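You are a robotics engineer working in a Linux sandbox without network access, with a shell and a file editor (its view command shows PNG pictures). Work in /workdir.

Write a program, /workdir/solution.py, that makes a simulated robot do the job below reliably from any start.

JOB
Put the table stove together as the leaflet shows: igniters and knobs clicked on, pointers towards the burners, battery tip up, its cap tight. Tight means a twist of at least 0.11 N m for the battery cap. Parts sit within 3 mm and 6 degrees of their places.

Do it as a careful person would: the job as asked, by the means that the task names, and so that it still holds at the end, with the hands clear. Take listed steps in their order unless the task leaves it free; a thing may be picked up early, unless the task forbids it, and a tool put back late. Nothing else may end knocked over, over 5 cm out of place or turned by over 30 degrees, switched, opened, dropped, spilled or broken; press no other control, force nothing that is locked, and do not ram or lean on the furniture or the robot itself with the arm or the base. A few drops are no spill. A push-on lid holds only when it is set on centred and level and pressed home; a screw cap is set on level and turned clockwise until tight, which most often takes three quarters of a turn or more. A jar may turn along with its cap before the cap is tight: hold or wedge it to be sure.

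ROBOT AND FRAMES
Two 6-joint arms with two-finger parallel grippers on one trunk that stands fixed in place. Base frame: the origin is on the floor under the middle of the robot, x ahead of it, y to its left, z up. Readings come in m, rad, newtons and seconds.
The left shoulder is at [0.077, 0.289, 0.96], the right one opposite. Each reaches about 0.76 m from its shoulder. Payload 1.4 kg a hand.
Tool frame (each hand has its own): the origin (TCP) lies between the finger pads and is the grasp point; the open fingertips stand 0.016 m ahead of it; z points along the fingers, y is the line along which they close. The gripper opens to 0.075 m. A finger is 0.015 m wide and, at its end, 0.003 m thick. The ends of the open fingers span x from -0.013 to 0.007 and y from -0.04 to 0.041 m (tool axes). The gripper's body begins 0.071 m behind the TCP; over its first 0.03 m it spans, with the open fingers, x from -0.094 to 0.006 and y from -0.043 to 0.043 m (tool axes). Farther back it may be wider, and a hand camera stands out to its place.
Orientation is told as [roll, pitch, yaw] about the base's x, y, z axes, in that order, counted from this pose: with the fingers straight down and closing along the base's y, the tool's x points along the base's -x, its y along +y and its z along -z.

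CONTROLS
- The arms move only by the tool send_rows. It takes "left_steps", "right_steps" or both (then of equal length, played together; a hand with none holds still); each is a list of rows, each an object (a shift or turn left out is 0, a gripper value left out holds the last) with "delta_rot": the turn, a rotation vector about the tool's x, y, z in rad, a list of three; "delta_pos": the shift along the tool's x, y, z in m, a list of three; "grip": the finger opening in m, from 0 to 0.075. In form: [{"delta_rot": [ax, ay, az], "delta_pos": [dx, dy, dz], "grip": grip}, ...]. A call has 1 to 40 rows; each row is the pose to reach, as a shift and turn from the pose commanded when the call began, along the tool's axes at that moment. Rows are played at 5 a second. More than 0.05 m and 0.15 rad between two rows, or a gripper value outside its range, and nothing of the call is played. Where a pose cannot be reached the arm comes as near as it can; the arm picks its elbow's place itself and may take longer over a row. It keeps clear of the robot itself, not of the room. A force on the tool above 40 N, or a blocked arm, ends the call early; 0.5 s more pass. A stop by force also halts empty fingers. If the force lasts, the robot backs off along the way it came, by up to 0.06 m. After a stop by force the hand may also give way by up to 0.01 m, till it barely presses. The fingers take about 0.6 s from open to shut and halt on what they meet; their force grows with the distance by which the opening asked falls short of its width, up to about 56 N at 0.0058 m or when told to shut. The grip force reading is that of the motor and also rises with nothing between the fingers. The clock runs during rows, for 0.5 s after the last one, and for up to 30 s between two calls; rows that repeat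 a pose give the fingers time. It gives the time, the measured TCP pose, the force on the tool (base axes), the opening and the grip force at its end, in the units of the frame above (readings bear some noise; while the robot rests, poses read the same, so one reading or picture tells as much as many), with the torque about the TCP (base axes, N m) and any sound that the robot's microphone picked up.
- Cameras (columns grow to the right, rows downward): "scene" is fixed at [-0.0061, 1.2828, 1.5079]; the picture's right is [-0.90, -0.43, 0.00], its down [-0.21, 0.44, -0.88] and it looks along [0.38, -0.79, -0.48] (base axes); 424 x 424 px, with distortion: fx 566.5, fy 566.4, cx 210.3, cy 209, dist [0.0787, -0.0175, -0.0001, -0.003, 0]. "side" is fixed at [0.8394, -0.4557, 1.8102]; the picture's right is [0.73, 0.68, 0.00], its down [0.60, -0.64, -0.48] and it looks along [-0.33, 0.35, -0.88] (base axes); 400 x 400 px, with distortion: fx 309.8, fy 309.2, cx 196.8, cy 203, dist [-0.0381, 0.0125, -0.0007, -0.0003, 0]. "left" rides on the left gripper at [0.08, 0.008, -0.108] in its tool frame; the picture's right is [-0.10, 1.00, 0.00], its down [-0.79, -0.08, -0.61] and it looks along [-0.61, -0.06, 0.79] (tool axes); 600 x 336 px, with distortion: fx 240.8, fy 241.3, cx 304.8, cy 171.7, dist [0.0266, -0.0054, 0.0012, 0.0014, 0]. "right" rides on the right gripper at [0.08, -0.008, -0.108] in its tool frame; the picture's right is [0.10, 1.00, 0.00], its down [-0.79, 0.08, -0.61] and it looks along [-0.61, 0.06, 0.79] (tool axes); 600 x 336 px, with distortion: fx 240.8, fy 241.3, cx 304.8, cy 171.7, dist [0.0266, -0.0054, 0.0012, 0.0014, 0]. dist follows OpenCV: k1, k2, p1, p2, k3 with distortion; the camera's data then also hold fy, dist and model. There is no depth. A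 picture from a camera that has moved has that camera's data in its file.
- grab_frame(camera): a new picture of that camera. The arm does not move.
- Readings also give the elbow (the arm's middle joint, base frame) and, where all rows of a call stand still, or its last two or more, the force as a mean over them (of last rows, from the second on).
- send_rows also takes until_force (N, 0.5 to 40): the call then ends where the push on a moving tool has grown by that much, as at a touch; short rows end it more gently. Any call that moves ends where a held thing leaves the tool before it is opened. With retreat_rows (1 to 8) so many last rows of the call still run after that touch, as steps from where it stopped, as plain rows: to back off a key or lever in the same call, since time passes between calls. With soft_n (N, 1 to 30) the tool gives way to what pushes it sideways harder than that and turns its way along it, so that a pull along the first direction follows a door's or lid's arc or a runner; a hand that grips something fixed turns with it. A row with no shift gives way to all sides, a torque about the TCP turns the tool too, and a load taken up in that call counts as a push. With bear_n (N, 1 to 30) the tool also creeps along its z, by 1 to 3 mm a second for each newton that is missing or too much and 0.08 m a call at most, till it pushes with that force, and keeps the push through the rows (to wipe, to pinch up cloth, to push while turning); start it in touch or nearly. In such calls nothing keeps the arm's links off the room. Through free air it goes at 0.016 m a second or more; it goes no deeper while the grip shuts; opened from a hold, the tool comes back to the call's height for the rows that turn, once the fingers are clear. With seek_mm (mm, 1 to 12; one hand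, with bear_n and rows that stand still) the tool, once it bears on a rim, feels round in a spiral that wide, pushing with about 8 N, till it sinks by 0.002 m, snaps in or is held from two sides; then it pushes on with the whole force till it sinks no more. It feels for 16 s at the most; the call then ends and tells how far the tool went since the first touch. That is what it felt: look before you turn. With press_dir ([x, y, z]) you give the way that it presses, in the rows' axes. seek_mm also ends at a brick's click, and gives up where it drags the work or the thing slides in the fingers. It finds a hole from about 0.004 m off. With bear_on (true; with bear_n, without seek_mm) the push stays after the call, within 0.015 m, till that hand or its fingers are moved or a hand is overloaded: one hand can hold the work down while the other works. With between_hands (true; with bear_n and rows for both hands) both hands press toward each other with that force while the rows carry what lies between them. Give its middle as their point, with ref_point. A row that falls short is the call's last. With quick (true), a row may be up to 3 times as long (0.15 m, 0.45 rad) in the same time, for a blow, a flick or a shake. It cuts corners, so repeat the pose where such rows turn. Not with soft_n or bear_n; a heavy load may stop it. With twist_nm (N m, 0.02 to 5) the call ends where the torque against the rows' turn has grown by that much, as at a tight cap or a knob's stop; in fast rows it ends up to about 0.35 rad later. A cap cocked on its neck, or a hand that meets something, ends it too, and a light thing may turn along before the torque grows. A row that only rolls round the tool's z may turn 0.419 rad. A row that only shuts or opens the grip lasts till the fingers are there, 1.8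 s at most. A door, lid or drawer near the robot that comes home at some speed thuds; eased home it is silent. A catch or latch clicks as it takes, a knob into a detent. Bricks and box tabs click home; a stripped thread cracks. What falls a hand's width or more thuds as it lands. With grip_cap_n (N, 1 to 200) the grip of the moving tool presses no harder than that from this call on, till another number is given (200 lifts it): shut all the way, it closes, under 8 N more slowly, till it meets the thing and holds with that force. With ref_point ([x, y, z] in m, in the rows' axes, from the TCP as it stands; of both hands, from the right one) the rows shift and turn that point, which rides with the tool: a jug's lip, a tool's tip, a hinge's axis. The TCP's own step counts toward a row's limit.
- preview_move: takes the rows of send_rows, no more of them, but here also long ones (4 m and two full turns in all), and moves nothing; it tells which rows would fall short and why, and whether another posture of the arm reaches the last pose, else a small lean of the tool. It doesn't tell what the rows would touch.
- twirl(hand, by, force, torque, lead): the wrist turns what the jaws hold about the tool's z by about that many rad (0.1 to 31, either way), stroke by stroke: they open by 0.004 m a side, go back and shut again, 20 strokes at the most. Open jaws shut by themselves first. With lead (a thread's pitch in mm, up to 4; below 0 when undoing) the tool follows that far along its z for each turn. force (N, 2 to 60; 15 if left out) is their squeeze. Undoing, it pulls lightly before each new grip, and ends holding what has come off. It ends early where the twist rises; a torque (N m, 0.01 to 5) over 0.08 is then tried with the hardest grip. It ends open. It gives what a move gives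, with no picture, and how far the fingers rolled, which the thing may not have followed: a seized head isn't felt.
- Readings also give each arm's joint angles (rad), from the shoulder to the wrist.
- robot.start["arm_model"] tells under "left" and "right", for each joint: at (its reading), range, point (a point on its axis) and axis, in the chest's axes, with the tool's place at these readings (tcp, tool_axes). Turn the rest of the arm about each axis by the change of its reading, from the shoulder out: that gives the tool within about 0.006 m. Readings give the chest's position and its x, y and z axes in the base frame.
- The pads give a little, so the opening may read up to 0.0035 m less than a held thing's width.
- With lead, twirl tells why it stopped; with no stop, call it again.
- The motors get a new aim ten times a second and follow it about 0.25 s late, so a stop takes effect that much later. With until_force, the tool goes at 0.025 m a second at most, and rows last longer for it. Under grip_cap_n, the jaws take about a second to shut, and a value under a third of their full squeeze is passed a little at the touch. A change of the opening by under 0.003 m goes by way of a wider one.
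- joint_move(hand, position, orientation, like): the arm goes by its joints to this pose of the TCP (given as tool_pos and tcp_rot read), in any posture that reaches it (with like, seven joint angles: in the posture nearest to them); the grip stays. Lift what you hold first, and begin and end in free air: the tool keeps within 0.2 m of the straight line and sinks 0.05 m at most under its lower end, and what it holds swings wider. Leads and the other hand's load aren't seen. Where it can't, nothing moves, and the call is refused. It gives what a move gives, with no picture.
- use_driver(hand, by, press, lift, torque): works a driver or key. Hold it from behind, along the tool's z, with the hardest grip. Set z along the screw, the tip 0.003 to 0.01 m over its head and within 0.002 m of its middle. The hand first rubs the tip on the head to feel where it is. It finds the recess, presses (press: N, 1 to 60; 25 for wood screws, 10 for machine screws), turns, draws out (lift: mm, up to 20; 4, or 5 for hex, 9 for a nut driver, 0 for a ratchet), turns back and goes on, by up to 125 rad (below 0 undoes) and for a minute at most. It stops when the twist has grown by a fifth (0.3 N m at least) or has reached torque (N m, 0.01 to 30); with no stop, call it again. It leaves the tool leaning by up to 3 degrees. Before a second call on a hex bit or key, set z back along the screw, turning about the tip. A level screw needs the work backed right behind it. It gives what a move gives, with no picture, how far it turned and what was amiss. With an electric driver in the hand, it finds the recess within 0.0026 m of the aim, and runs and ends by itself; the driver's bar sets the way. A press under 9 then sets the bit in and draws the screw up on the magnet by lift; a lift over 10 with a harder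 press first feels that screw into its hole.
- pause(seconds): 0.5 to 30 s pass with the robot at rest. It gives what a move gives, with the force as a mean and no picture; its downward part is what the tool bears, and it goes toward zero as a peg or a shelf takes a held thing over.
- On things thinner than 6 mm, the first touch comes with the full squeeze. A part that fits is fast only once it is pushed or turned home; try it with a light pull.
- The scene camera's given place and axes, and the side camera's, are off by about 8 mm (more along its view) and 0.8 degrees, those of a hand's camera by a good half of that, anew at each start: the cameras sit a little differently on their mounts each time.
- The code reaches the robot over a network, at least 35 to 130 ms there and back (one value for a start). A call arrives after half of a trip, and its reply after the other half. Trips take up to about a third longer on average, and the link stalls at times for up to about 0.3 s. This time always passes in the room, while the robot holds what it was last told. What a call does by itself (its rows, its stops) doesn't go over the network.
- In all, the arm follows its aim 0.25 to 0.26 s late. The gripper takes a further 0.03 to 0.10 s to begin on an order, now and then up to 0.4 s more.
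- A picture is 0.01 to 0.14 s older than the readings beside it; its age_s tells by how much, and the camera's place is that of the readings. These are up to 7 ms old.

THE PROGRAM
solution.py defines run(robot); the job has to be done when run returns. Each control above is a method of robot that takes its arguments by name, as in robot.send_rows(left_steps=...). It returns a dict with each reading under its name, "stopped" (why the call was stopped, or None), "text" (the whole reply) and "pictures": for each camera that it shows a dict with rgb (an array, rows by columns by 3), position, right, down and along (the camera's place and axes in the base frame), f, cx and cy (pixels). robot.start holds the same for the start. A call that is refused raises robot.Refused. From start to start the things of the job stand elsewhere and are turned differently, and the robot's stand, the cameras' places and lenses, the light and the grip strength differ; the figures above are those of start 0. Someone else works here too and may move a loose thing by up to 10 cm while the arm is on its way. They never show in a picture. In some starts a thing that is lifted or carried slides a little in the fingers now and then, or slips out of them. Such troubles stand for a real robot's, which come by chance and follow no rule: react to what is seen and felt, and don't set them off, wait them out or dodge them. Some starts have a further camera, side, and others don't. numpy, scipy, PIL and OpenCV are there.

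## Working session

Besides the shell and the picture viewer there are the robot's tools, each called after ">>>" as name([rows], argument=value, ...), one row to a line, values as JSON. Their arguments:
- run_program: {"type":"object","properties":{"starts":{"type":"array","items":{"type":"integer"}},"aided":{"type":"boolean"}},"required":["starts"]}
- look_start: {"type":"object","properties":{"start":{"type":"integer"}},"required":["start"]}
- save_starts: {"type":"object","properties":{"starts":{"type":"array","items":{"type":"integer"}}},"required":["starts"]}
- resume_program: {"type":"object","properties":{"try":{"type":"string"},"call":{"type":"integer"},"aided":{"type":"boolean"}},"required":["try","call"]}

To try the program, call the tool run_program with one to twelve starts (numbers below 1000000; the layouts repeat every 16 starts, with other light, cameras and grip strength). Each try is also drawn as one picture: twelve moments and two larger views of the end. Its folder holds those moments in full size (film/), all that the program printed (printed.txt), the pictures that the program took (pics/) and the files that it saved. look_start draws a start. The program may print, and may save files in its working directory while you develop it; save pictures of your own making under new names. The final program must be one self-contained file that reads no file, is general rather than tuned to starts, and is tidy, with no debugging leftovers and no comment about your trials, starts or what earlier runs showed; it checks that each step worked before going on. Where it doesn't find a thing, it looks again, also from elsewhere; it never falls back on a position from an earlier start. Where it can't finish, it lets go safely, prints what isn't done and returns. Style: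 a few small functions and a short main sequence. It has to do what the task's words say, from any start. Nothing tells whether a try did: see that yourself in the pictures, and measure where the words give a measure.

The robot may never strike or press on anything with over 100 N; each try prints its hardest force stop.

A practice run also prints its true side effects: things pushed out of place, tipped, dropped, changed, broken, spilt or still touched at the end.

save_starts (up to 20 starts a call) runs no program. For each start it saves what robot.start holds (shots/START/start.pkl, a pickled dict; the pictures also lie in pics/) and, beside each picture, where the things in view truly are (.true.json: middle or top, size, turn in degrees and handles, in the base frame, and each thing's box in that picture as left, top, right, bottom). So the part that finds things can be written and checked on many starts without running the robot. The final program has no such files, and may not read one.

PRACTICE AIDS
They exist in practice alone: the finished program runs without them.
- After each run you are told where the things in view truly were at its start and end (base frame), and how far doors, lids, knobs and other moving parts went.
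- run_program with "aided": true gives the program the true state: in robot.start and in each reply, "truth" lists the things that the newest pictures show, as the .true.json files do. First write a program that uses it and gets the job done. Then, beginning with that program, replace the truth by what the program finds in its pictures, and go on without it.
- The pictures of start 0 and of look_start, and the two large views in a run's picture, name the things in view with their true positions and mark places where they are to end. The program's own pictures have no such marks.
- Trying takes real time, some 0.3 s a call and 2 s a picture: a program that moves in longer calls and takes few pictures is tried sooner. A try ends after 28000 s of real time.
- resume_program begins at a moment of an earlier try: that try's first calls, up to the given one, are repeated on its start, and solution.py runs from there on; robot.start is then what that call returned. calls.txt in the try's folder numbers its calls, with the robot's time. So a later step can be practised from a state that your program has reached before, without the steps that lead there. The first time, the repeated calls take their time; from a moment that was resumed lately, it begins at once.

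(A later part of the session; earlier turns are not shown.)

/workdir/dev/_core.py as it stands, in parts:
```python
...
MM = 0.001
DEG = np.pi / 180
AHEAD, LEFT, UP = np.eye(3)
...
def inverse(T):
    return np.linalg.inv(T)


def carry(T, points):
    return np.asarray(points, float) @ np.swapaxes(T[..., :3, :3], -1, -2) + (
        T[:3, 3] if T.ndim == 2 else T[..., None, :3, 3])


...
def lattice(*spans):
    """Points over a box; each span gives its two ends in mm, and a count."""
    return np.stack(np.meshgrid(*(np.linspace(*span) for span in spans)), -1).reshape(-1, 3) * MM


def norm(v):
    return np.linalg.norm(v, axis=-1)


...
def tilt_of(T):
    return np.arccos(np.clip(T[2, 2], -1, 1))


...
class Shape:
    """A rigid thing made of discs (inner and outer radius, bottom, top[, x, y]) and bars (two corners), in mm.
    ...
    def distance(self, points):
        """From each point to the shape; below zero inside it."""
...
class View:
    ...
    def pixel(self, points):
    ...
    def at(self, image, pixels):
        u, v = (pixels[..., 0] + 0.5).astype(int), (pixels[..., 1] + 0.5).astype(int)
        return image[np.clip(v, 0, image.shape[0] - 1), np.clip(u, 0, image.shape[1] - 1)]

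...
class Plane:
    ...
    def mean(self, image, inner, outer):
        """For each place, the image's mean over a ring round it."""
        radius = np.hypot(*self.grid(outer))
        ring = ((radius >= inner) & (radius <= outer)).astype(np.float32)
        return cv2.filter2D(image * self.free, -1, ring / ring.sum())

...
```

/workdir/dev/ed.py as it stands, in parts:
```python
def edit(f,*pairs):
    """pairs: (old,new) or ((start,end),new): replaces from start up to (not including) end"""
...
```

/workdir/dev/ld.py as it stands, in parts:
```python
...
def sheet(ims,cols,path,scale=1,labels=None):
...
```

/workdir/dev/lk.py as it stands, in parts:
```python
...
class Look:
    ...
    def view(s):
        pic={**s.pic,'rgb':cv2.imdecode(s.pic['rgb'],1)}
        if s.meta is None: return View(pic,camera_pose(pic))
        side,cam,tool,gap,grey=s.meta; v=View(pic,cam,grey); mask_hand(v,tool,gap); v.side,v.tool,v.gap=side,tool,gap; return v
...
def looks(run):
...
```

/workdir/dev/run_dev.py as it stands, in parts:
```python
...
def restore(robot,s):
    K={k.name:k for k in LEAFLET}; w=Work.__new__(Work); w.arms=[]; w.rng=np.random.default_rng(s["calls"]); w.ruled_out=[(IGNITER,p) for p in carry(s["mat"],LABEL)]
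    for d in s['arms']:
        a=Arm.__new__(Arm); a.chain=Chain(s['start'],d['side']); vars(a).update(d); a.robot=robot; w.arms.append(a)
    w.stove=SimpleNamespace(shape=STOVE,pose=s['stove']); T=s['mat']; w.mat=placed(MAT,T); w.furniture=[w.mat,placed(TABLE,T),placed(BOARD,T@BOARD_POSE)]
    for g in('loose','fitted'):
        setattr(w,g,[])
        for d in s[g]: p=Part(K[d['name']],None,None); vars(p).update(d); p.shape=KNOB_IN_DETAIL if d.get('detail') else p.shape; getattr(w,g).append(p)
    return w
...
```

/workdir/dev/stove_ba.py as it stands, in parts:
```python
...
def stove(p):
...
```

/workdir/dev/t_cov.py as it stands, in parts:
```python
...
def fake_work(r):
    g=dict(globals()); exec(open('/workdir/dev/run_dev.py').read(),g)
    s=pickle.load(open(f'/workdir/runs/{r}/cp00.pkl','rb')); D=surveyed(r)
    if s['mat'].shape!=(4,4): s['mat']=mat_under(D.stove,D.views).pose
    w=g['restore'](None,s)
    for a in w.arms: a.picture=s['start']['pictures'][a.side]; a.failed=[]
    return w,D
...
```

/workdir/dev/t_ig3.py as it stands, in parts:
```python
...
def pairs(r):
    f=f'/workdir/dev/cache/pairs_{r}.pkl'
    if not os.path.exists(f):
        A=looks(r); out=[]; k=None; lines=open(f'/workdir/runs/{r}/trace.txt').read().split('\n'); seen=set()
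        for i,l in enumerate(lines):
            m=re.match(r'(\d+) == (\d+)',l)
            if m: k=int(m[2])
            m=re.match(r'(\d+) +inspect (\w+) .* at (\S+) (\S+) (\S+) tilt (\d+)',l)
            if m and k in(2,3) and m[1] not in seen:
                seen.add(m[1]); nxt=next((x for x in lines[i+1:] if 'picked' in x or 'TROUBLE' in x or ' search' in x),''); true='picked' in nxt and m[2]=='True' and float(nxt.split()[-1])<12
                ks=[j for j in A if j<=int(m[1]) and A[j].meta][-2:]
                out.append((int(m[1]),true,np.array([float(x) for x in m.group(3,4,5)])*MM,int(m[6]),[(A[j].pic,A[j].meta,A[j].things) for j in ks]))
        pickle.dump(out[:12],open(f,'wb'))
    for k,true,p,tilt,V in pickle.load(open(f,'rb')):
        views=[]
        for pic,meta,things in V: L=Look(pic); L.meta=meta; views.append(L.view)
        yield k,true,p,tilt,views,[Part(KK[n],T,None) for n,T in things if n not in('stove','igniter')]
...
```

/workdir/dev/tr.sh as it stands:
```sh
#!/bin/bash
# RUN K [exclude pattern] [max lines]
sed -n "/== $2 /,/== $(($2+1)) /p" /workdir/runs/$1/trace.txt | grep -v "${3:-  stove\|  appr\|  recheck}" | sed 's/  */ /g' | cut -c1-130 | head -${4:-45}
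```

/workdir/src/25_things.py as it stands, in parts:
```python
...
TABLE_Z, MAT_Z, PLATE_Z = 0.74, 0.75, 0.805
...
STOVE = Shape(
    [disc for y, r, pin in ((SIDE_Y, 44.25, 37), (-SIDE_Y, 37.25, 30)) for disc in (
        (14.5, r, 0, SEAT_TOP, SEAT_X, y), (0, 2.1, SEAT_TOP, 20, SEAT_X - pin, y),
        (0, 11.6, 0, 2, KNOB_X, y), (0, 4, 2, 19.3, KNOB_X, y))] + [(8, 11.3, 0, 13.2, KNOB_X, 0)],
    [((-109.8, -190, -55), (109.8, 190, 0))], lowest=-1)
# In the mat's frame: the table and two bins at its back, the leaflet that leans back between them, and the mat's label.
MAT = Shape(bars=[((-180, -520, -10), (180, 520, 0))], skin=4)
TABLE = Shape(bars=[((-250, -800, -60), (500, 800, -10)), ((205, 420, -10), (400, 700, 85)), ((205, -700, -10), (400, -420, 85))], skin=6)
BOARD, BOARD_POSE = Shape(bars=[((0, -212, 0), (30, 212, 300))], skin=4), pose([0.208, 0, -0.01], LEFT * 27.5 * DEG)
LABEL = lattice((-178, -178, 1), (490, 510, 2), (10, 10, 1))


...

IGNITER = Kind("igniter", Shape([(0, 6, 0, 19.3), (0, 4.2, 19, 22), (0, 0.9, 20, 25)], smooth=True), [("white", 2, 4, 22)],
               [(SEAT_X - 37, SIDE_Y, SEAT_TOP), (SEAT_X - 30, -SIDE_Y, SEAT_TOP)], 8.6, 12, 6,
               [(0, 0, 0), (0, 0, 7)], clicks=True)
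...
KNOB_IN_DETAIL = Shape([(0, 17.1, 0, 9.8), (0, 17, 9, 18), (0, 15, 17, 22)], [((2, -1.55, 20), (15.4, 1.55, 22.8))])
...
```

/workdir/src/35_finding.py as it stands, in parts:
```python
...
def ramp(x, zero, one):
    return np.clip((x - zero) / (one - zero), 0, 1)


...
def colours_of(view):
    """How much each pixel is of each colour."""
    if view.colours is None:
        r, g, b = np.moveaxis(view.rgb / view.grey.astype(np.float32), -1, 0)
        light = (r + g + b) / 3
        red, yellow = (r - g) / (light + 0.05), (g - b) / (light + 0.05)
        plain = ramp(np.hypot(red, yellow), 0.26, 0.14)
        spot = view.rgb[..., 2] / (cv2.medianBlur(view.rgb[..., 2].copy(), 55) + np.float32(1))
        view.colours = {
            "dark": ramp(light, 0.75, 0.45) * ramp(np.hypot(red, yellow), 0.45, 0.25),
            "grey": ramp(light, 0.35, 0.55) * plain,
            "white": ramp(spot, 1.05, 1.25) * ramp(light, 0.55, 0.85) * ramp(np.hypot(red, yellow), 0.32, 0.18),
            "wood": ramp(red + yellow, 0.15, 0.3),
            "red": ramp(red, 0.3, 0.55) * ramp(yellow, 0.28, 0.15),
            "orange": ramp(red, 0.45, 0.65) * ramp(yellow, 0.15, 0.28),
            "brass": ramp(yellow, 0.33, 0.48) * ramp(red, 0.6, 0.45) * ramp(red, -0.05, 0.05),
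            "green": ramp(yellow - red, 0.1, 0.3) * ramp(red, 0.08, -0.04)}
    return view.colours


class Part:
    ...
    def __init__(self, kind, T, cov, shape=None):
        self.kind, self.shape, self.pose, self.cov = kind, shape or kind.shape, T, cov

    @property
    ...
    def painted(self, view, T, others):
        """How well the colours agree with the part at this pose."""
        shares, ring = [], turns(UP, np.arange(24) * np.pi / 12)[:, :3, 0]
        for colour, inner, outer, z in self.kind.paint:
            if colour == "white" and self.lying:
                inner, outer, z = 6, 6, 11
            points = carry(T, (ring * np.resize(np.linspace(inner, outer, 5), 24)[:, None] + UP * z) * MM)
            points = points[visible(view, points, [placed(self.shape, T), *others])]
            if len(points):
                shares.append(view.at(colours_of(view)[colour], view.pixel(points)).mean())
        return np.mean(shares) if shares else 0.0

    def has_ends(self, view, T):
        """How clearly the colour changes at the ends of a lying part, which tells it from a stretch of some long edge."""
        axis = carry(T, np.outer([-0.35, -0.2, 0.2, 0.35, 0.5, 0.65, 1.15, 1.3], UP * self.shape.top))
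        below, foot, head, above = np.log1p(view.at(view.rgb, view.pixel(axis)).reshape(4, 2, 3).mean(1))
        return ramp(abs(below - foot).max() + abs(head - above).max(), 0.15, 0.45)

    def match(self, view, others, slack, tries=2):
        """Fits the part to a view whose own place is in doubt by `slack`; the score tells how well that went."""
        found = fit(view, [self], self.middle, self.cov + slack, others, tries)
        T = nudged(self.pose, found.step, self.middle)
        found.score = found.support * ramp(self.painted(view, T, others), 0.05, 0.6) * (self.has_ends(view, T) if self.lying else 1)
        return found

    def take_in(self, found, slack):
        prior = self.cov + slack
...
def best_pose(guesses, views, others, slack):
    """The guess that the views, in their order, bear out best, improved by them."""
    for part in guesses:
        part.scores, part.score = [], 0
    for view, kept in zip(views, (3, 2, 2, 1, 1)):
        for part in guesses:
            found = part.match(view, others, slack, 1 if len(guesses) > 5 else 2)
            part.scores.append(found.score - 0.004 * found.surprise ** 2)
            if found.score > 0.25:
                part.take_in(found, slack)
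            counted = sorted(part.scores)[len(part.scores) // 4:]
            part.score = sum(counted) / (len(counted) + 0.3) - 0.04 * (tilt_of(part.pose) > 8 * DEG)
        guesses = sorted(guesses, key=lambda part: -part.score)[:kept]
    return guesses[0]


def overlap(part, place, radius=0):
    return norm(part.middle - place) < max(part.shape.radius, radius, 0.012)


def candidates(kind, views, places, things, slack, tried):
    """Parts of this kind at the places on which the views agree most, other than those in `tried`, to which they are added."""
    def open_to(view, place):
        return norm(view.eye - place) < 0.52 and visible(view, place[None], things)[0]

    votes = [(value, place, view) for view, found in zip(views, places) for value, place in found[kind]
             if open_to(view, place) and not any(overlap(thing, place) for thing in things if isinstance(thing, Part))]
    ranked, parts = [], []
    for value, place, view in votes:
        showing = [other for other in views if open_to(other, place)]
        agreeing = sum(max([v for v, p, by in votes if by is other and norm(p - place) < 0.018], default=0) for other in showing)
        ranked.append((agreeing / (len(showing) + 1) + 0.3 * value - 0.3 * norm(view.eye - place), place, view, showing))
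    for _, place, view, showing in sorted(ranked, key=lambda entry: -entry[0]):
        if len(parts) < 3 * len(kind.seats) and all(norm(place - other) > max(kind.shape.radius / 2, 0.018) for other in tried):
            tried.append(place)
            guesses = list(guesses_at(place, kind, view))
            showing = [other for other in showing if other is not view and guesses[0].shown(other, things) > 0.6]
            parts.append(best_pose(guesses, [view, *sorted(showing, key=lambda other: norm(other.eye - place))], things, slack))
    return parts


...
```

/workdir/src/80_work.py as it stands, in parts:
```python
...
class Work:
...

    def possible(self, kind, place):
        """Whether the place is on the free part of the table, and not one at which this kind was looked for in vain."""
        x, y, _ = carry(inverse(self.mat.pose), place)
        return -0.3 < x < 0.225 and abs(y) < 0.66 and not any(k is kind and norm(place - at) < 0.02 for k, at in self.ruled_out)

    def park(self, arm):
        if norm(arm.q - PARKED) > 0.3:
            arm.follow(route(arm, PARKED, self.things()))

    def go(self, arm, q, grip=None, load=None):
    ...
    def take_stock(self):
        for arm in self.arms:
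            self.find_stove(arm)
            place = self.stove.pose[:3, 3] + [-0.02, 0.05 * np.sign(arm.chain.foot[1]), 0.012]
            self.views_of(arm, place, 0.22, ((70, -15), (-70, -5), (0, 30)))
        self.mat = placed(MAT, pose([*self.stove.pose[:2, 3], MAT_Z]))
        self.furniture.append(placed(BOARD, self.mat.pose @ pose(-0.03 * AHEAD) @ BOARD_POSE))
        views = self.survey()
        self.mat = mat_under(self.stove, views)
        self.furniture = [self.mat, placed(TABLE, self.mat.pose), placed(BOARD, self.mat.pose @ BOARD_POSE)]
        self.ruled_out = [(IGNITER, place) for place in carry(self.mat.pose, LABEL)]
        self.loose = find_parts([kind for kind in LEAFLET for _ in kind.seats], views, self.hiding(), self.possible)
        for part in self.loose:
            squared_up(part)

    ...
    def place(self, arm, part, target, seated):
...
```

View /workdir/v/a.png

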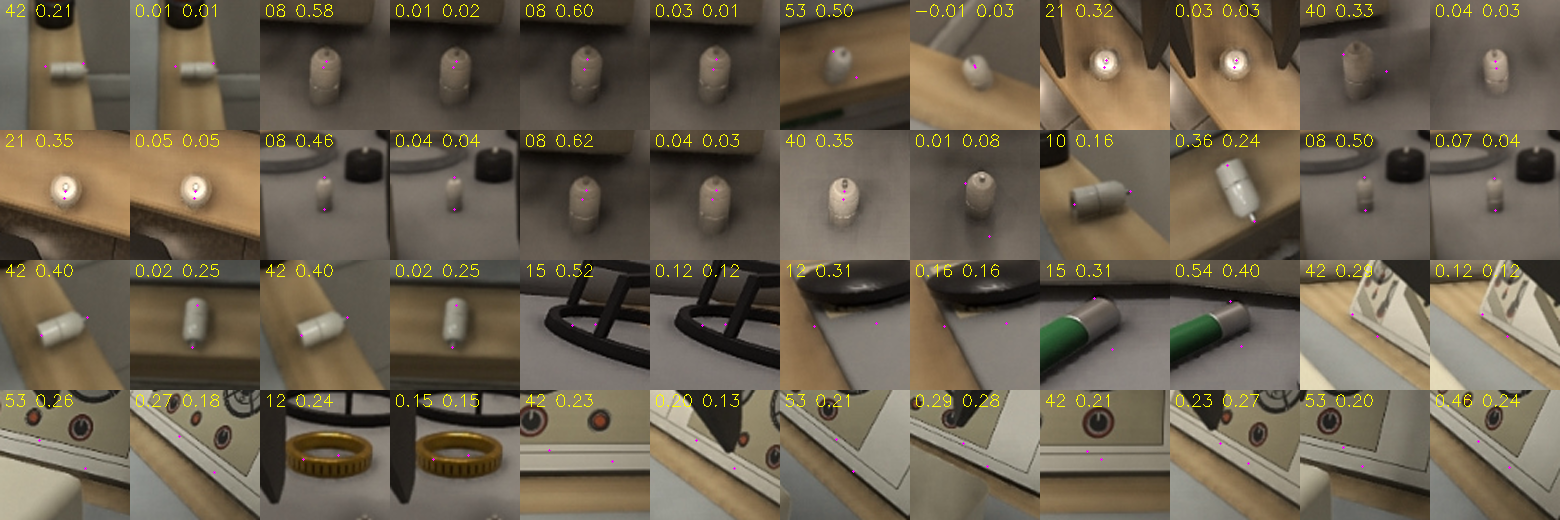

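```bash
cd /workdir; dev/tr.sh 017_start1053 3 "" 26 | cut -c1-100; dev/tr.sh 017_start1042 3 "" 70 | grep -v load | cut -c1-110
```

```text
282 == 3 igniter cpu 115
331 search 24 True 0.31 646.9 -4.4 762.6
331 TROUBLE plan no grasp brings it to its place
354 inspect False 0.20 moved 0.0 0.0 0.0 at 668.0 -117.8 759.4 tilt 91
354 inspect False 0.20 moved 44.6 -74.6 -11.4 at 668.0 -117.8 759.4 tilt 91
354 inspect False 0.20 moved 29.1 -103.4 -10.6 at 668.0 -117.8 759.4 tilt 91
354 inspect False 0.20 moved -0.1 -7.9 1.6 at 668.0 -117.8 759.4 tilt 91
354 inspect False 0.20 moved 41.0 -81.5 -7.2 at 668.0 -117.8 759.4 tilt 91
354 inspect False 0.20 moved 20.9 -100.9 -3.3 at 668.0 -117.8 759.4 tilt 91
360 search 3 True 0.25 659.2 37.0 761.8
360 TROUBLE plan no grasp brings it to its place
365 inspect False 0.25 moved 0.0 0.0 0.0 at 650.1 36.8 753.3 tilt 47
414 search 24 True 0.39 129.0 515.8 759.6
414 plan left 1.6 True
423 inspect False 0.27 moved 0.0 0.0 0.0 at 261.9 481.1 750.2 tilt 90
423 inspect False 0.27 moved 133.5 -47.2 -9.4 at 261.9 481.1 750.2 tilt 90
472 search 24 True 0.29 624.3 -389.4 753.0
472 TROUBLE plan no grasp brings it to its place
494 inspect False 0.24 moved 0.0 0.0 0.0 at 600.6 -47.3 774.0 tilt 46
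494 inspect False 0.24 moved -22.7 -72.8 14.7 at 600.6 -47.3 774.0 tilt 46
494 inspect False 0.24 moved -67.2 -187.1 8.1 at 600.6 -47.3 774.0 tilt 46
494 inspect False 0.24 moved -36.4 6.6 11.1 at 600.6 -47.3 774.0 tilt 46
494 inspect False 0.24 moved -37.2 102.5 14.3 at 600.6 -47.3 774.0 tilt 46
494 inspect False 0.24 moved -14.7 342.2 29.6 at 600.6 -47.3 774.0 tilt 46
494 TROUBLE find it was not found
543 search 24 True 0.28 255.9 564.3 749.2
164 == 3 igniter cpu 67
164 plan left 25.3 False
168 inspect True 0.31 moved 0.3 0.3 -2.5 at 257.8 52.9 746.2 tilt 88
168 plan right 35.7 False
188 picked right z 745.7 pitch 110 gap 10.6
198 plan right 6.3 True
206 inspect True 0.23 moved -9.0 -0.9 -1.5 at 312.0 -1.6 804.6 tilt 0
206 inspect True 0.23 moved -56.0 -20.2 5.6 at 312.0 -1.6 804.6 tilt 0
206 plan right 1.3 True
213 TROUBLE recheck it has been moved
213 TROUBLE pick it has been moved
213 plan right 5.0 True
217 inspect True 0.28 moved -0.6 6.0 -7.6 at 304.3 13.1 781.3 tilt 0
217 plan right 9.5 True
226 picked right z 781.2 pitch 5 gap 12.9
246 send t634 F 2.4 0.3 3.8 Mz 0.01 stopped in row 8 (right hand): the force on the tool passed its limit at 4
246 TROUBLE approach the arm was stopped: stopped in row 8 (right hand): the force on the tool passed its limi
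246 TROUBLE place the arm was stopped: stopped in row 8 (right hand): the force on the tool passed its limit a
275 send t722 F 0.6 1.5 3.7 Mz -0.02 stopped in row 2 (right hand): the force on the tool passed its limit at 
276 plan right 1.4 True
284 inspect False 0.30 moved 0.0 0.0 0.0 at 401.2 -50.7 829.2 tilt 0
284 inspect False 0.30 moved -44.1 104.3 -3.4 at 401.2 -50.7 829.2 tilt 0
290 search 3 True 0.35 630.8 104.4 811.1
290 plan left 6.9 True
295 inspect False 0.35 moved 0.0 0.0 0.0 at 636.8 115.4 811.2 tilt 90
301 search 3 True 0.30 624.0 469.7 752.9
301 TROUBLE plan no grasp brings it to its place
304 inspect True 0.26 moved -20.1 4.5 2.5 at 603.6 486.5 757.1 tilt 98
304 plan left 39.0 False
308 TROUBLE recheck it has been moved
308 TROUBLE pick it has been moved
308 plan left 40.6 False
337 inspect True 0.22 moved 1.7 0.7 5.5 at 678.9 -9.4 772.2 tilt 91
337 inspect True 0.22 moved 93.5 -58.5 0.2 at 678.9 -9.4 772.2 tilt 91
337 inspect True 0.22 moved 70.5 25.9 3.2 at 678.9 -9.4 772.2 tilt 91
337 inspect True 0.22 moved 24.7 -166.4 11.6 at 678.9 -9.4 772.2 tilt 91
337 inspect True 0.22 moved 67.7 -245.3 6.3 at 678.9 -9.4 772.2 tilt 91
337 inspect True 0.22 moved 0.3 -209.7 7.7 at 678.9 -9.4 772.2 tilt 91
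337 inspect True 0.22 moved 46.1 -532.2 3.0 at 678.9 -9.4 772.2 tilt 91
337 inspect True 0.22 moved 80.4 -472.3 16.5 at 678.9 -9.4 772.2 tilt 91
337 TROUBLE plan no grasp brings it to its place
337 TROUBLE plan no grasp brings it to its place
341 inspect False 0.22 moved 0.0 0.0 0.0 at 678.9 -9.4 772.2 tilt 91
347 search 3 False False
396 search 24 True 0.23 217.2 -314.8 753.0
396 plan right 4.4 True
416 inspect False 0.23 moved 0.0 0.0 0.0 at 647.4 -230.2 759.4 tilt 90
416 inspect False 0.23 moved 33.8 -45.4 2.4 at 647.4 -230.2 759.4 tilt 90
416 inspect False 0.23 moved 94.6 175.4 -3.8 at 647.4 -230.2 759.4 tilt 90
416 inspect False 0.23 moved 237.2 221.5 -3.1 at 647.4 -230.2 759.4 tilt 90
416 inspect False 0.23 moved 430.2 72.0 6.4 at 647.4 -230.2 759.4 tilt 90
466 search 24 True 0.36 292.7 423.2 751.6
466 plan left 15.0 True
471 inspect True 0.31 moved 4.2 -2.1 -1.0 at 297.3 433.6 750.2 tilt 88
471 plan left 19.3 True
486 TROUBLE recheck it has been moved
486 TROUBLE pick it has been moved
486 TROUBLE fit_part it has been moved
```

```bash
cd /workdir; dev/tr.sh 017_start1053 2 "" 12 | cut -c1-100; cat > dev/x6.py <<'E'
from lk import *
A=looks('017_start1042'); ks=[k for k in A if 196<=k<=203]
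sheet([A[k].view.rgb[::-1,::-1].copy() for k in ks],3,'v/a.png',1,ks)
E
python dev/x6.py
```

```text
159 == 2 igniter cpu 77
159 plan left 1.7 True
164 inspect True 0.40 moved 0.5 -1.2 -1.9 at 239.6 339.0 740.4 tilt 0
164 plan left 2.0 True
174 picked left z 740.1 pitch 10 gap 11.0
176 load 0.41 sur 1.2 step 1.3 2.3 -1.6 at 4.0 2.8 35.9 tilt 4.4 gap 11.0 SLID
178 load 0.43 sur 0.2 step 0.0 -0.0 -0.0 at 3.9 0.1 28.7 tilt 0.9 gap 11.0
181 load 0.51 sur 0.2 step 0.1 -0.1 -0.0 at -0.0 -1.2 13.6 tilt 0.2 gap 11.0
184 send {'bear_n': 3} t428 F -1.4 -0.7 3.4 Mz 0.07 []
185 load 0.48 sur 0.4 step 0.0 -0.0 -0.1 at 0.7 1.5 -2.4 tilt 0.1 gap 11.0
186 push -0.0 -0.0 -8.0 F 3.1 -3.3 8.2 moved -0.2 -0.2 -0.7 
187 push -0.0 -0.0 -13.0 F 1.3 -2.4 10.4 moved -0.5 0.0 -1.8 
```

View /workdir/v/a.png

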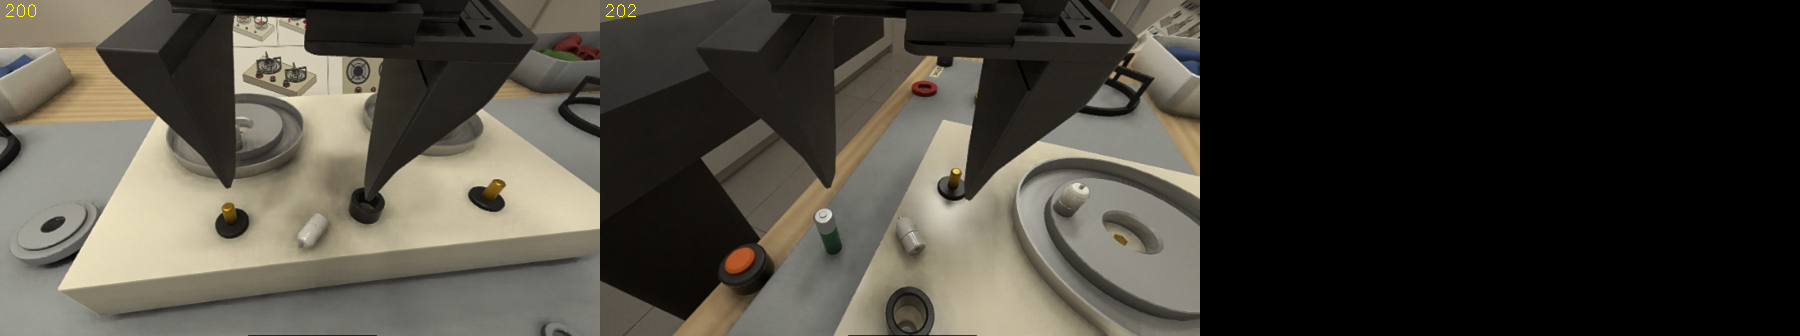

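```bash
cd /workdir; cp -r src src_017
cat > /tmp/e1.py <<'E'
import sys; sys.path.insert(0,'/workdir/dev')
from ed import edit
edit('src/25_things.py',
('MAT = Shape(bars=[((-180, -520, -10), (180, 520, 0))], skin=4)','MAT = Shape(bars=[((-180, -520, -40), (180, 520, 0))], skin=4)'),
('LABEL = lattice((-178, -178, 1), (490, 510, 2), (10, 10, 1))\n',''),
("and two bins at its back, the leaflet that leans back between them, and the mat's label.","and two bins at its back, and the leaflet that leans back between them."),
('[("white", 2, 4, 22)],','[("white", 2, 4, 22), ("white", 6, 6, 14), ("grey", 6, 6, 11)],'),
)
edit('src/35_finding.py',
('''        spot = view.rgb[..., 2] / (cv2.medianBlur(view.rgb[..., 2].copy(), 55) + np.float32(1))
''','''        spot = (view.rgb + np.float32(1)) / (cv2.medianBlur(view.rgb, 55) + np.float32(1))
        stands_out = np.maximum(ramp(spot[..., 2], 1.05, 1.25), ramp(spot[..., 2] / spot[..., 0], 1.03, 1.09) * ramp(light, 0.8, 1.1))
'''),
('"white": ramp(spot, 1.05, 1.25) *','"white": stands_out *'),
('''        self.kind, self.shape, self.pose, self.cov = kind, shape or kind.shape, T, cov
''','''        self.kind, self.shape, self.pose, self.cov, self.home = kind, shape or kind.shape, T, cov, False
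'''),
('''            if colour == "white" and self.lying:
                inner, outer, z = 6, 6, 11
''',''),
('''    def match(self, view, others, slack, tries=2):''','''    def has_pin(self, view, T):
        """How clearly a speck shows at the tip, as the igniter's metal pin does."""
        tip, size = carry(T, UP * 0.0235), view.lens["f"] * MM / norm(view.eye - T[:3, 3])
        patch = cv2.getRectSubPix(view.rgb, (41, 41), tuple(view.pixel(tip).clip(0, view.rgb.shape[1::-1])))
        light = cv2.GaussianBlur(np.log1p(patch.mean(-1, dtype=np.float32)), (0, 0), 0.4 * size)
        dip = cv2.morphologyEx(light, cv2.MORPH_BLACKHAT, cv2.getStructuringElement(cv2.MORPH_ELLIPSE, (int(4.5 * size) | 1,) * 2))
        near = view.pixel(tip + lattice(*[(-1.5, 1.5, 3)] * 3)) - view.pixel(tip) + 20
        return ramp(view.at(dip - cv2.GaussianBlur(dip, (0, 0), 3 * size), near).max(), 0.02, 0.12)

    def sunk(self, things):
        """How deep the part lies in the stove or the furniture."""
        points = carry(self.pose, self.shape.points[::7])
        return max(-thing.shape.distance(carry(inverse(thing.pose), points)).min() for thing in things if not isinstance(thing, Part))

    def match(self, view, others, slack, tries=2):'''),
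('''(self.has_ends(view, T) if self.lying else 1)
''','''(self.has_ends(view, T) if self.lying else 1)
        if self.kind is IGNITER:
            found.score *= 0.5 + 0.6 * self.has_pin(view, T)
'''),
('''- 0.04 * (tilt_of(part.pose) > 8 * DEG)
''','''- 0.04 * (tilt_of(part.pose) > 8 * DEG)
            part.score -= 0.2 * ramp(part.sunk(others), 0.006, 0.012)
'''),
('''def overlap(part, place, radius=0):
    return norm(part.middle - place) < max(part.shape.radius, radius, 0.012)
''','''def overlap(part, place, radius=0):
    local = carry(inverse(part.pose), place)
    return norm(local - UP * local[2].clip(0, part.shape.top)) < max(part.shape.radius + 0.003, radius, 0.012)
'''),
('''    votes = [(value, place, view) for view, found in zip(views, places) for value, place in found[kind]
             if open_to(view, place) and not any(overlap(thing, place) for thing in things if isinstance(thing, Part))]
''','''    known = [thing for thing in things if isinstance(thing, Part) and (not thing.home or thing.kind.paint[0][0] == kind.paint[0][0])]
    votes = [(value, place, view) for view, found in zip(views, places) for value, place in found[kind]
             if open_to(view, place) and not any(overlap(part, place) for part in known)]
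'''),
('''things, slack))
    return parts
''','''things, slack))
    return [part for part in parts if not any(overlap(other, part.middle) for other in known)]
'''),
)
edit('src/80_work.py',
(('''    def possible(self, kind, place):''','''    def park('''),'''    def possible(self, kind, place):
        """Whether the place is on the stove or the free part of the table, and not one at which this kind was looked for in vain."""
        x, y, _ = carry(inverse(self.mat.pose), place)
        over_stove = all(abs(carry(inverse(self.stove.pose), place)[:2]) < STOVE.box[1, :2])
        on_label = kind is IGNITER and abs(x + 0.17) < 0.025 and abs(y - 0.49) < 0.04
        return (-0.26 < x < (0.2 if abs(y) > 0.41 else 0.225) and abs(y) < 0.66 and over_stove == (place[2] > PLATE_Z)
                and not on_label and not any(k is kind and norm(place - at) < 0.02 for k, at in self.ruled_out))

'''),
('''        self.ruled_out = [(IGNITER, place) for place in carry(self.mat.pose, LABEL)]
''',''),
)
edit('dev/run_dev.py',('''w.ruled_out=[(IGNITER,p) for p in carry(s["mat"],LABEL)]''','w.ruled_out=[]'),("p.shape=KNOB_IN_DETAIL","p.home=g=='fitted'; p.shape=KNOB_IN_DETAIL"))
E
python /tmp/e1.py; cat dev/dv.py | head -30; cat dev/mos.py | head -30; cat dev/t_find.py; (python dev/t_ig3.py 0 2 > /tmp/o0 2>&1 & python dev/t_ig3.py 1 2 > /tmp/o1 2>&1; wait); cat /tmp/o0 /tmp/o1
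```

```text
import sys; sys.path.insert(0,'/workdir/dev')
import os; os.environ['OPENBLAS_NUM_THREADS']='1'
import build,pickle,time,glob,json
from ld import *
open('/workdir/dev/_core.py','w').write(build.core())
from _core import *
np.set_printoptions(linewidth=200,suppress=True,precision=2)
def Th(shape,T): return SimpleNamespace(shape=shape,pose=T)
def overlay(view,things,k=3,others=(),color=(255,0,255),im=None):
    if im is None: im=cv2.resize(view.rgb,None,fx=k,fy=k,interpolation=cv2.INTER_CUBIC)
    if things:
        e=edges_in(view,things,others)
        for u in (view.pixel(e.points)+0.5)*k-0.5: cv2.circle(im,tuple(np.round(u*16).astype(int)),int(16*max(0.6,k/5)),color,-1,cv2.LINE_AA,4)
    return im
def zoom(view,things,size=360,others=(),margin=0.65,show=True):
    uv=view.pixel(np.vstack([carry(t.pose,t.shape.points) for t in things])); c=(uv.max(0)+uv.min(0))/2; h=max((uv.max(0)-uv.min(0)).max()*margin,20); k=size/2/h
    im=cv2.warpAffine(view.rgb,np.array([[-k,0,size/2+k*c[0]],[0,-k,size/2+k*c[1]]]),(size,size),flags=cv2.INTER_CUBIC)
    if show:
        for u in size/2-k*(view.pixel(edges_in(view,things,others).points)-c): cv2.circle(im,tuple(np.round(u*16).astype(int)),16,(255,0,255),-1,cv2.LINE_AA,4)
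    return im
from sv2 import *
def mosaic(D,z=0.755,cell=0.0015):
    X,Y=np.arange(0.88,0.1,-cell),np.arange(0.75,-0.75,-cell); P=np.dstack([*np.meshgrid(X,Y,indexing='ij'),np.full((len(X),len(Y)),z)]).astype(np.float32)
    best=np.full(P.shape[:2],9.); im=np.zeros((*P.shape[:2],3),np.uint8); cnt=np.zeros(P.shape[:2])
    for v in D.views:
        ok=v.shows(P); d=np.where(ok,norm((P-v.eye)[...,:2]),9); m=d<best; best=np.minimum(best,d)
        im[m]=cv2.remap(v.rgb,v.pixel(P).astype(np.float32),None,cv2.INTER_LINEAR)[m]
    return im
if __name__=='__main__':
    ims=[cv2.resize(mosaic(surveyed(r)),None,fx=0.8,fy=0.8,interpolation=cv2.INTER_AREA) for r in RUNS if int(r[-4:])%16 in map(int,sys.argv[1:])]
    sheet(ims,2,'v/a.png',1,sys.argv[1:])
from mos import *
def check(D,parts,L):
    T=[(t['name'],t['p']) for t in D.truth]; miss=[]; used=set()
    for n,p in T:
        c=[q for q in parts if q.kind.name==n and norm((q.middle-p)[:2])<0.012]
        if c: used.add(id(c[0]))
        else: miss.append(n)
    low=sorted((q for q in parts if id(q) in used),key=lambda q:q.score)[:2]
    rest=['%s %.2f (%.0f,%.0f)%s'%(q.kind.name,q.score,*carry(inverse(D.M),q.middle)[:2]*1e3,' t%.0f'%(tilt_of(q.pose)/DEG) if tilt_of(q.pose)>.1 else '') for q in parts if id(q) not in used]
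    print('L%d'%L,len(parts),'MISS' if miss else '',*miss,'| low',*['%s %.2f'%(q.kind.name[-9:],q.score) for q in low],'| other:',', '.join(rest),flush=True)
if __name__=='__main__':
    for r in [r for r in RUNS if r.startswith(sys.argv[1])][int(sys.argv[2])::int(sys.argv[3])]:
        D=surveyed(r); m=mat_under(D.stove,D.views)
        check(D,find_parts([k for k in LEAFLET for _ in k.seats],D.views,[D.stove,BODY,placed(BOARD,m.pose@BOARD_POSE)]),int(r[-4:])%16)
true 0.21 0.30 0.40 0.53 0.57 0.59 0.60 0.64 0.66 0.71
false 0.48 0.46 0.36 0.35 0.33 0.32 0.30 0.30 0.29 0.28 0.27 0.26 0.26 0.24 0.24 0.24
true 0.33 0.49 0.51 0.54 0.64 0.69 0.71
false 0.58 0.44 0.44 0.38 0.35 0.33 0.32 0.30 0.29 0.29 0.29 0.27 0.26 0.26 0.25 0.25
```

```bash
cd /workdir; diff -rq src src_017; python - <<'E'
import cv2,numpy as np
a=[cv2.imread('v/a%d.png'%i) for i in(0,1)]; cv2.imwrite('v/a.png',np.vstack(a))
E
```

```text
Files src/25_things.py and src_017/25_things.py differ
Files src/35_finding.py and src_017/35_finding.py differ
Files src/80_work.py and src_017/80_work.py differ
```

View /workdir/v/a.png

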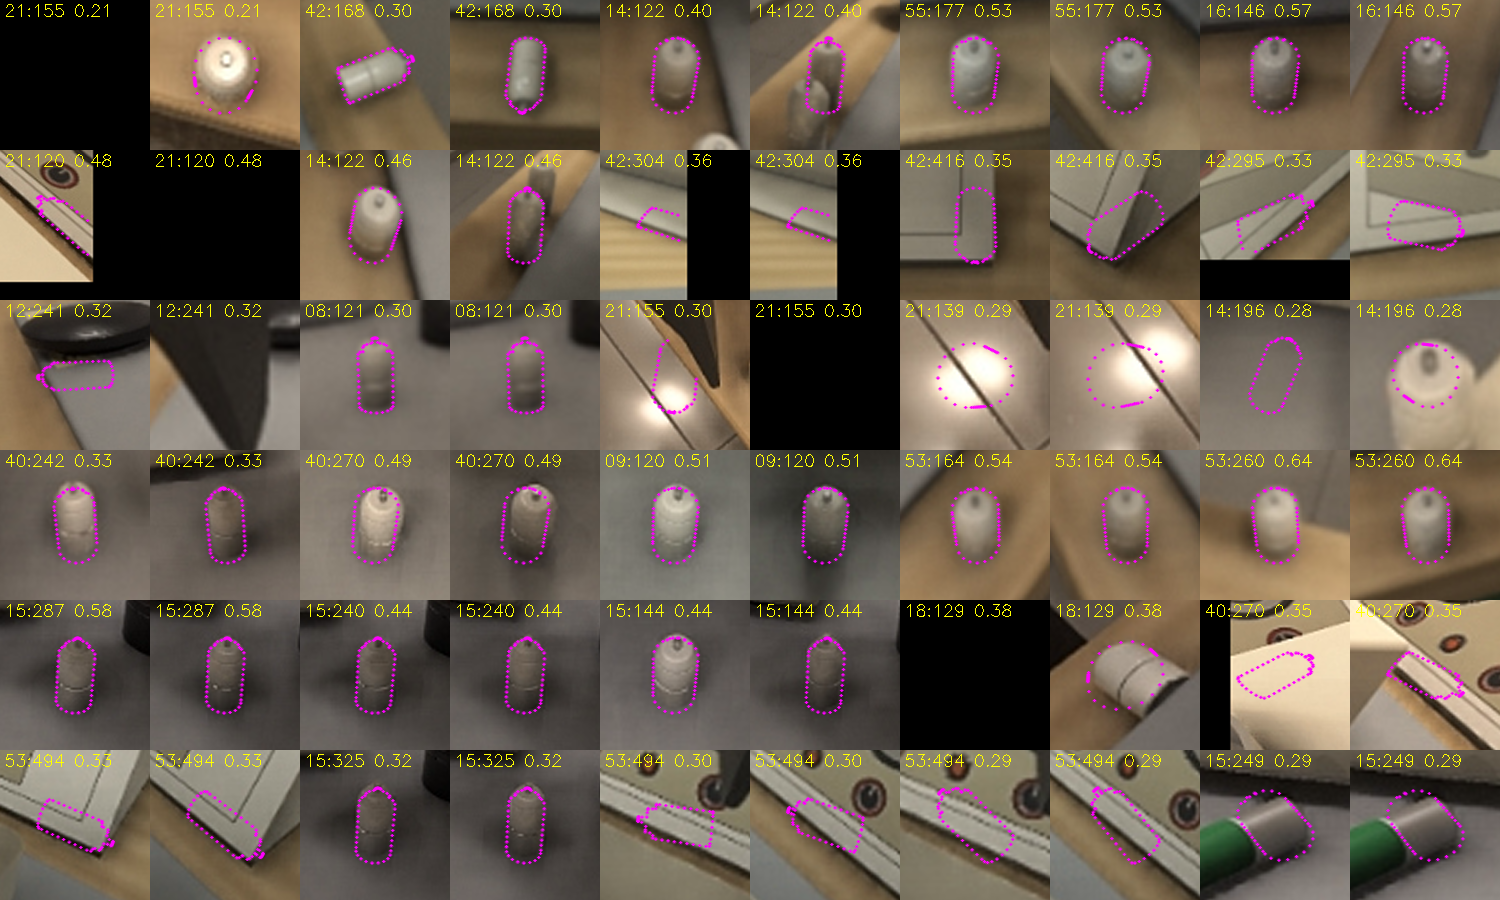

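```bash
cd /workdir; dev/tr.sh 017_start1042 3 "  stove\|recheck" 40 | sed -n '12,30p' | cut -c1-110; dev/tr.sh 017_start1053 2 "" 60 | sed -n '13,42p' | cut -c1-110; H=60 S=300 python dev/lk.py 017_start1042:186-197
```

```text
182 appr 1.6 0.7 4.1 | 0.2 -0.3 -0.0
183 appr 0.4 1.6 4.0 | 0.1 -0.5 0.1
184 appr 0.6 1.7 3.7 | 0.4 -0.3 -0.0
188 picked right z 745.7 pitch 110 gap 10.6
190 load 0.72 sur 1.2 step -0.8 0.6 2.2 at -81.8 -55.0 19.6 tilt 84.2 gap 10.6 SLID
191 appr -0.6 0.7 -4.9 | 0.2 0.4 0.5
192 load 0.51 sur 0.3 step -0.1 -0.0 0.1 at -82.8 -56.5 6.5 tilt 89.3 gap 10.6
193 appr 1.7 -0.2 -0.8 | 0.1 -0.3 -0.2
194 appr 0.4 -0.6 1.2 | 0.0 -0.4 0.1
195 load 0.67 sur 0.3 step 0.0 -0.0 0.1 at -81.7 -57.6 0.7 tilt 90.3 gap 10.6
196 appr -0.5 -0.0 1.6 | -0.1 -0.2 0.1
198 plan right 6.3 True
206 inspect True 0.23 moved -9.0 -0.9 -1.5 at 312.0 -1.6 804.6 tilt 0
206 inspect True 0.23 moved -56.0 -20.2 5.6 at 312.0 -1.6 804.6 tilt 0
206 plan right 1.3 True
208 appr -0.2 -1.2 -0.4 | -0.4 0.0 0.2
210 appr 0.8 1.2 0.1 | 0.2 -0.2 -0.0
212 appr -0.4 -0.4 -0.0 | -0.1 0.1 0.2
213 TROUBLE pick it has been moved
188 push -0.0 -0.0 -19.0 F 1.3 -3.5 16.4 moved -1.3 -1.9 -3.0 
189 push -0.0 -0.0 -25.0 F -0.1 -2.0 20.6 moved -2.5 -1.8 -4.5 
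192 load 0.46 sur 0.2 step 0.0 -0.1 -0.0 at -2.1 3.3 20.7 tilt 1.3 gap 11.0
194 load 0.45 sur 0.2 step -0.0 -0.1 -0.0 at -1.6 1.1 24.9 tilt 0.5 gap 11.0
196 load 0.37 sur 0.2 step 0.0 -0.1 -0.0 at -0.2 0.6 12.7 tilt 0.3 gap 11.0
199 send {'bear_n': 3} t450 F -0.8 -0.4 3.4 Mz 0.07 []
200 load 0.55 sur 0.2 step 0.0 -0.0 -0.1 at 0.8 1.4 -2.5 tilt 0.3 gap 11.0
201 push -0.0 -0.0 -8.0 F 1.1 -0.7 6.9 moved -0.3 -1.0 -0.6 
202 push -0.0 -0.0 -13.0 F 1.5 -1.5 10.1 moved -0.5 -0.8 -1.6 
203 push -0.0 -0.0 -19.0 F -0.8 -0.8 15.1 moved -1.2 -0.8 -2.9 
204 push -0.0 -0.0 -25.0 F -1.2 -1.4 21.3 moved -1.7 -1.6 -4.0 
207 load 0.44 sur 0.2 step 0.1 -0.0 -0.0 at -1.1 2.6 23.1 tilt 1.0 gap 11.0
209 load 0.44 sur 0.3 step 0.1 -0.0 -0.0 at 0.2 -0.7 26.0 tilt 0.5 gap 11.0
211 load 0.40 sur 0.3 step 0.0 -0.1 -0.1 at -0.4 0.6 13.8 tilt 0.3 gap 11.0
214 send {'bear_n': 3} t472 F -1.4 -0.3 5.8 Mz 0.06 []
215 load 0.58 sur 0.4 step -0.1 -0.1 0.0 at 0.5 1.0 -2.6 tilt 1.7 gap 11.0 SLID
216 push -0.0 -0.0 -8.0 F 2.2 -2.8 6.4 moved -0.1 -0.7 -0.5 
217 push -0.0 -0.0 -13.0 F 2.2 -3.0 11.1 moved -0.2 -0.5 -1.7 
218 push -0.0 -0.0 -19.0 F -2.1 -0.3 16.6 moved -1.1 -1.1 -3.0 
219 push -0.0 -0.0 -25.0 F 0.0 -2.2 20.9 moved -2.4 -1.5 -4.4 
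221 TROUBLE place it did not go home
224 load 0.29 sur 1.2 step -0.9 -3.0 -0.3 at -74.3 48.8 12.7 tilt 2.9 gap 11.0 SLID
226 load 0.33 sur 0.2 step -0.1 -0.0 0.0 at -72.1 50.9 4.1 tilt 0.8 gap 11.0
228 load 0.26 sur 0.2 step -0.1 0.2 0.0 at -70.2 51.8 -6.2 tilt 0.6 gap 11.0
231 plan left 1.9 True
247 inspect False 0.35 moved 0.0 0.0 0.0 at 256.4 -77.8 806.0 tilt 0
247 inspect False 0.35 moved 77.0 -140.4 9.6 at 256.4 -77.8 806.0 tilt 0
247 inspect False 0.35 moved 12.4 -207.3 11.5 at 256.4 -77.8 806.0 tilt 0
247 inspect False 0.35 moved -129.9 -298.1 2.4 at 256.4 -77.8 806.0 tilt 0
254 search 3 False False
```

View /workdir/v/a.png

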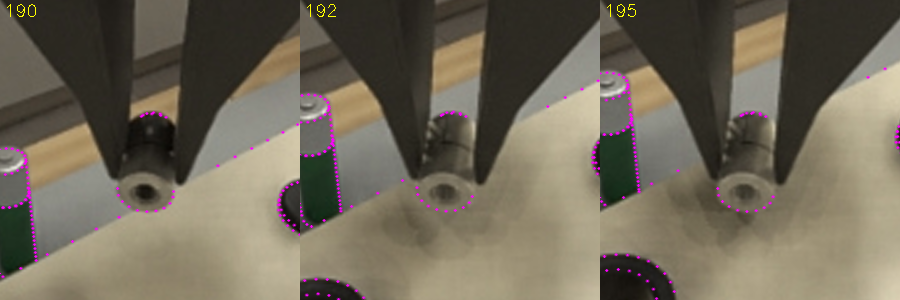

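```bash
cd /workdir; dev/tr.sh 017_start1053 2 "" 70 | sed -n '43,70p' | cut -c1-110; grep -h -A8 "picked.*gap 1[01]\." runs/01[47]*/trace.txt >/dev/null; for r in runs/014* runs/017*; do for k in 2 3; do echo -n "$(basename $r|cut -c12-) $k: "; dev/tr.sh $(basename $r) $k "  stove\|  appr\|  recheck" 300 | grep -B3 snap | grep -v "  send" | head -4 | sed 's/sur.*at/at/; s/push -0.0 -0.0/P/; s/ F .* moved/ mv/; s/gap.*//; s/^[0-9]* //' | tr '\n' ';' | cut -c1-170; echo; done; done | grep -v ": $" | grep .; H=40 S=260 python dev/lk.py 017_start1053:172-173,181,185,200,215,270-281
```

```text
254 plan left 1.3 True
260 inspect True 0.42 moved 0.8 -1.1 -3.6 at 260.0 -161.6 742.0 tilt 0
260 plan left 1.4 True
269 picked left z 740.7 pitch 10 gap 10.9
271 load 0.28 sur 0.8 step 0.5 0.5 0.5 at -0.6 1.2 33.4 tilt 0.6 gap 10.9
273 load 0.32 sur 0.7 step 0.5 0.4 0.5 at -1.0 0.9 24.1 tilt 0.4 gap 10.9
275 load 0.35 sur 0.8 step 0.5 0.5 0.5 at 0.5 0.8 13.1 tilt 0.3 gap 10.9
278 send {'bear_n': 3} t651 F 0.3 -1.5 6.2 Mz 0.10 snap []
279 load 0.44 sur 0.7 step 0.5 0.5 0.5 at -0.2 0.3 0.1 tilt 0.3 gap 10.9
282 == 3 igniter cpu 115
40 2: load 0.60 at -1.8 4.6 30.2 tilt 0.9 ;load 0.59 at 1.8 -0.6 32.1 tilt 0.6 ;load 0.59 at 0.4 0.1 15.6 tilt 0.3 ;send {'bear_n': 3} t586 F 0.5 -0.9 5.4 Mz 0.08 snap [];
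40 3: load 0.53 at -2.1 -0.8 15.4 tilt 0.6 ;load 0.43 at 0.2 -0.9 10.5 tilt 0.3 ;load 0.50 at -0.5 0.1 15.9 tilt 0.1 ;send t678 F 5.5 3.4 4.9 Mz -0.08 snap [];
42 2: load 0.45 at 2.0 -0.6 42.3 tilt 1.1 ;load 0.45 at 0.7 -1.9 31.5 tilt 0.6 ;load 0.52 at 0.2 0.6 14.9 tilt 0.3 ;send {'bear_n': 3} t378 F 1.3 -1.2 5.8 Mz 0.04 snap [];
53 2: load 0.28 at -0.6 1.2 33.4 tilt 0.6 ;load 0.32 at -1.0 0.9 24.1 tilt 0.4 ;load 0.35 at 0.5 0.8 13.1 tilt 0.3 ;send {'bear_n': 3} t651 F 0.3 -1.5 6.2 Mz 0.10 snap [];
55 2: load 0.50 at 0.6 0.2 15.4 tilt 0.3 ;send {'bear_n': 3} t375 F 0.1 -1.1 3.0 Mz 0.07 [];load 0.45 at -0.7 -0.3 -0.0 tilt 0.2 ;send t377 F -2.8 1.4 4.6 Mz 0.00 snap [];
55 3: load 0.45 at -1.7 -2.1 37.3 tilt 0.2 ;load 0.52 at 0.4 -2.4 29.2 tilt 0.4 ;load 0.41 at 0.4 0.9 13.9 tilt 0.2 ;send {'bear_n': 3} t438 F -0.2 0.5 6.2 Mz -0.03 snap [];
```

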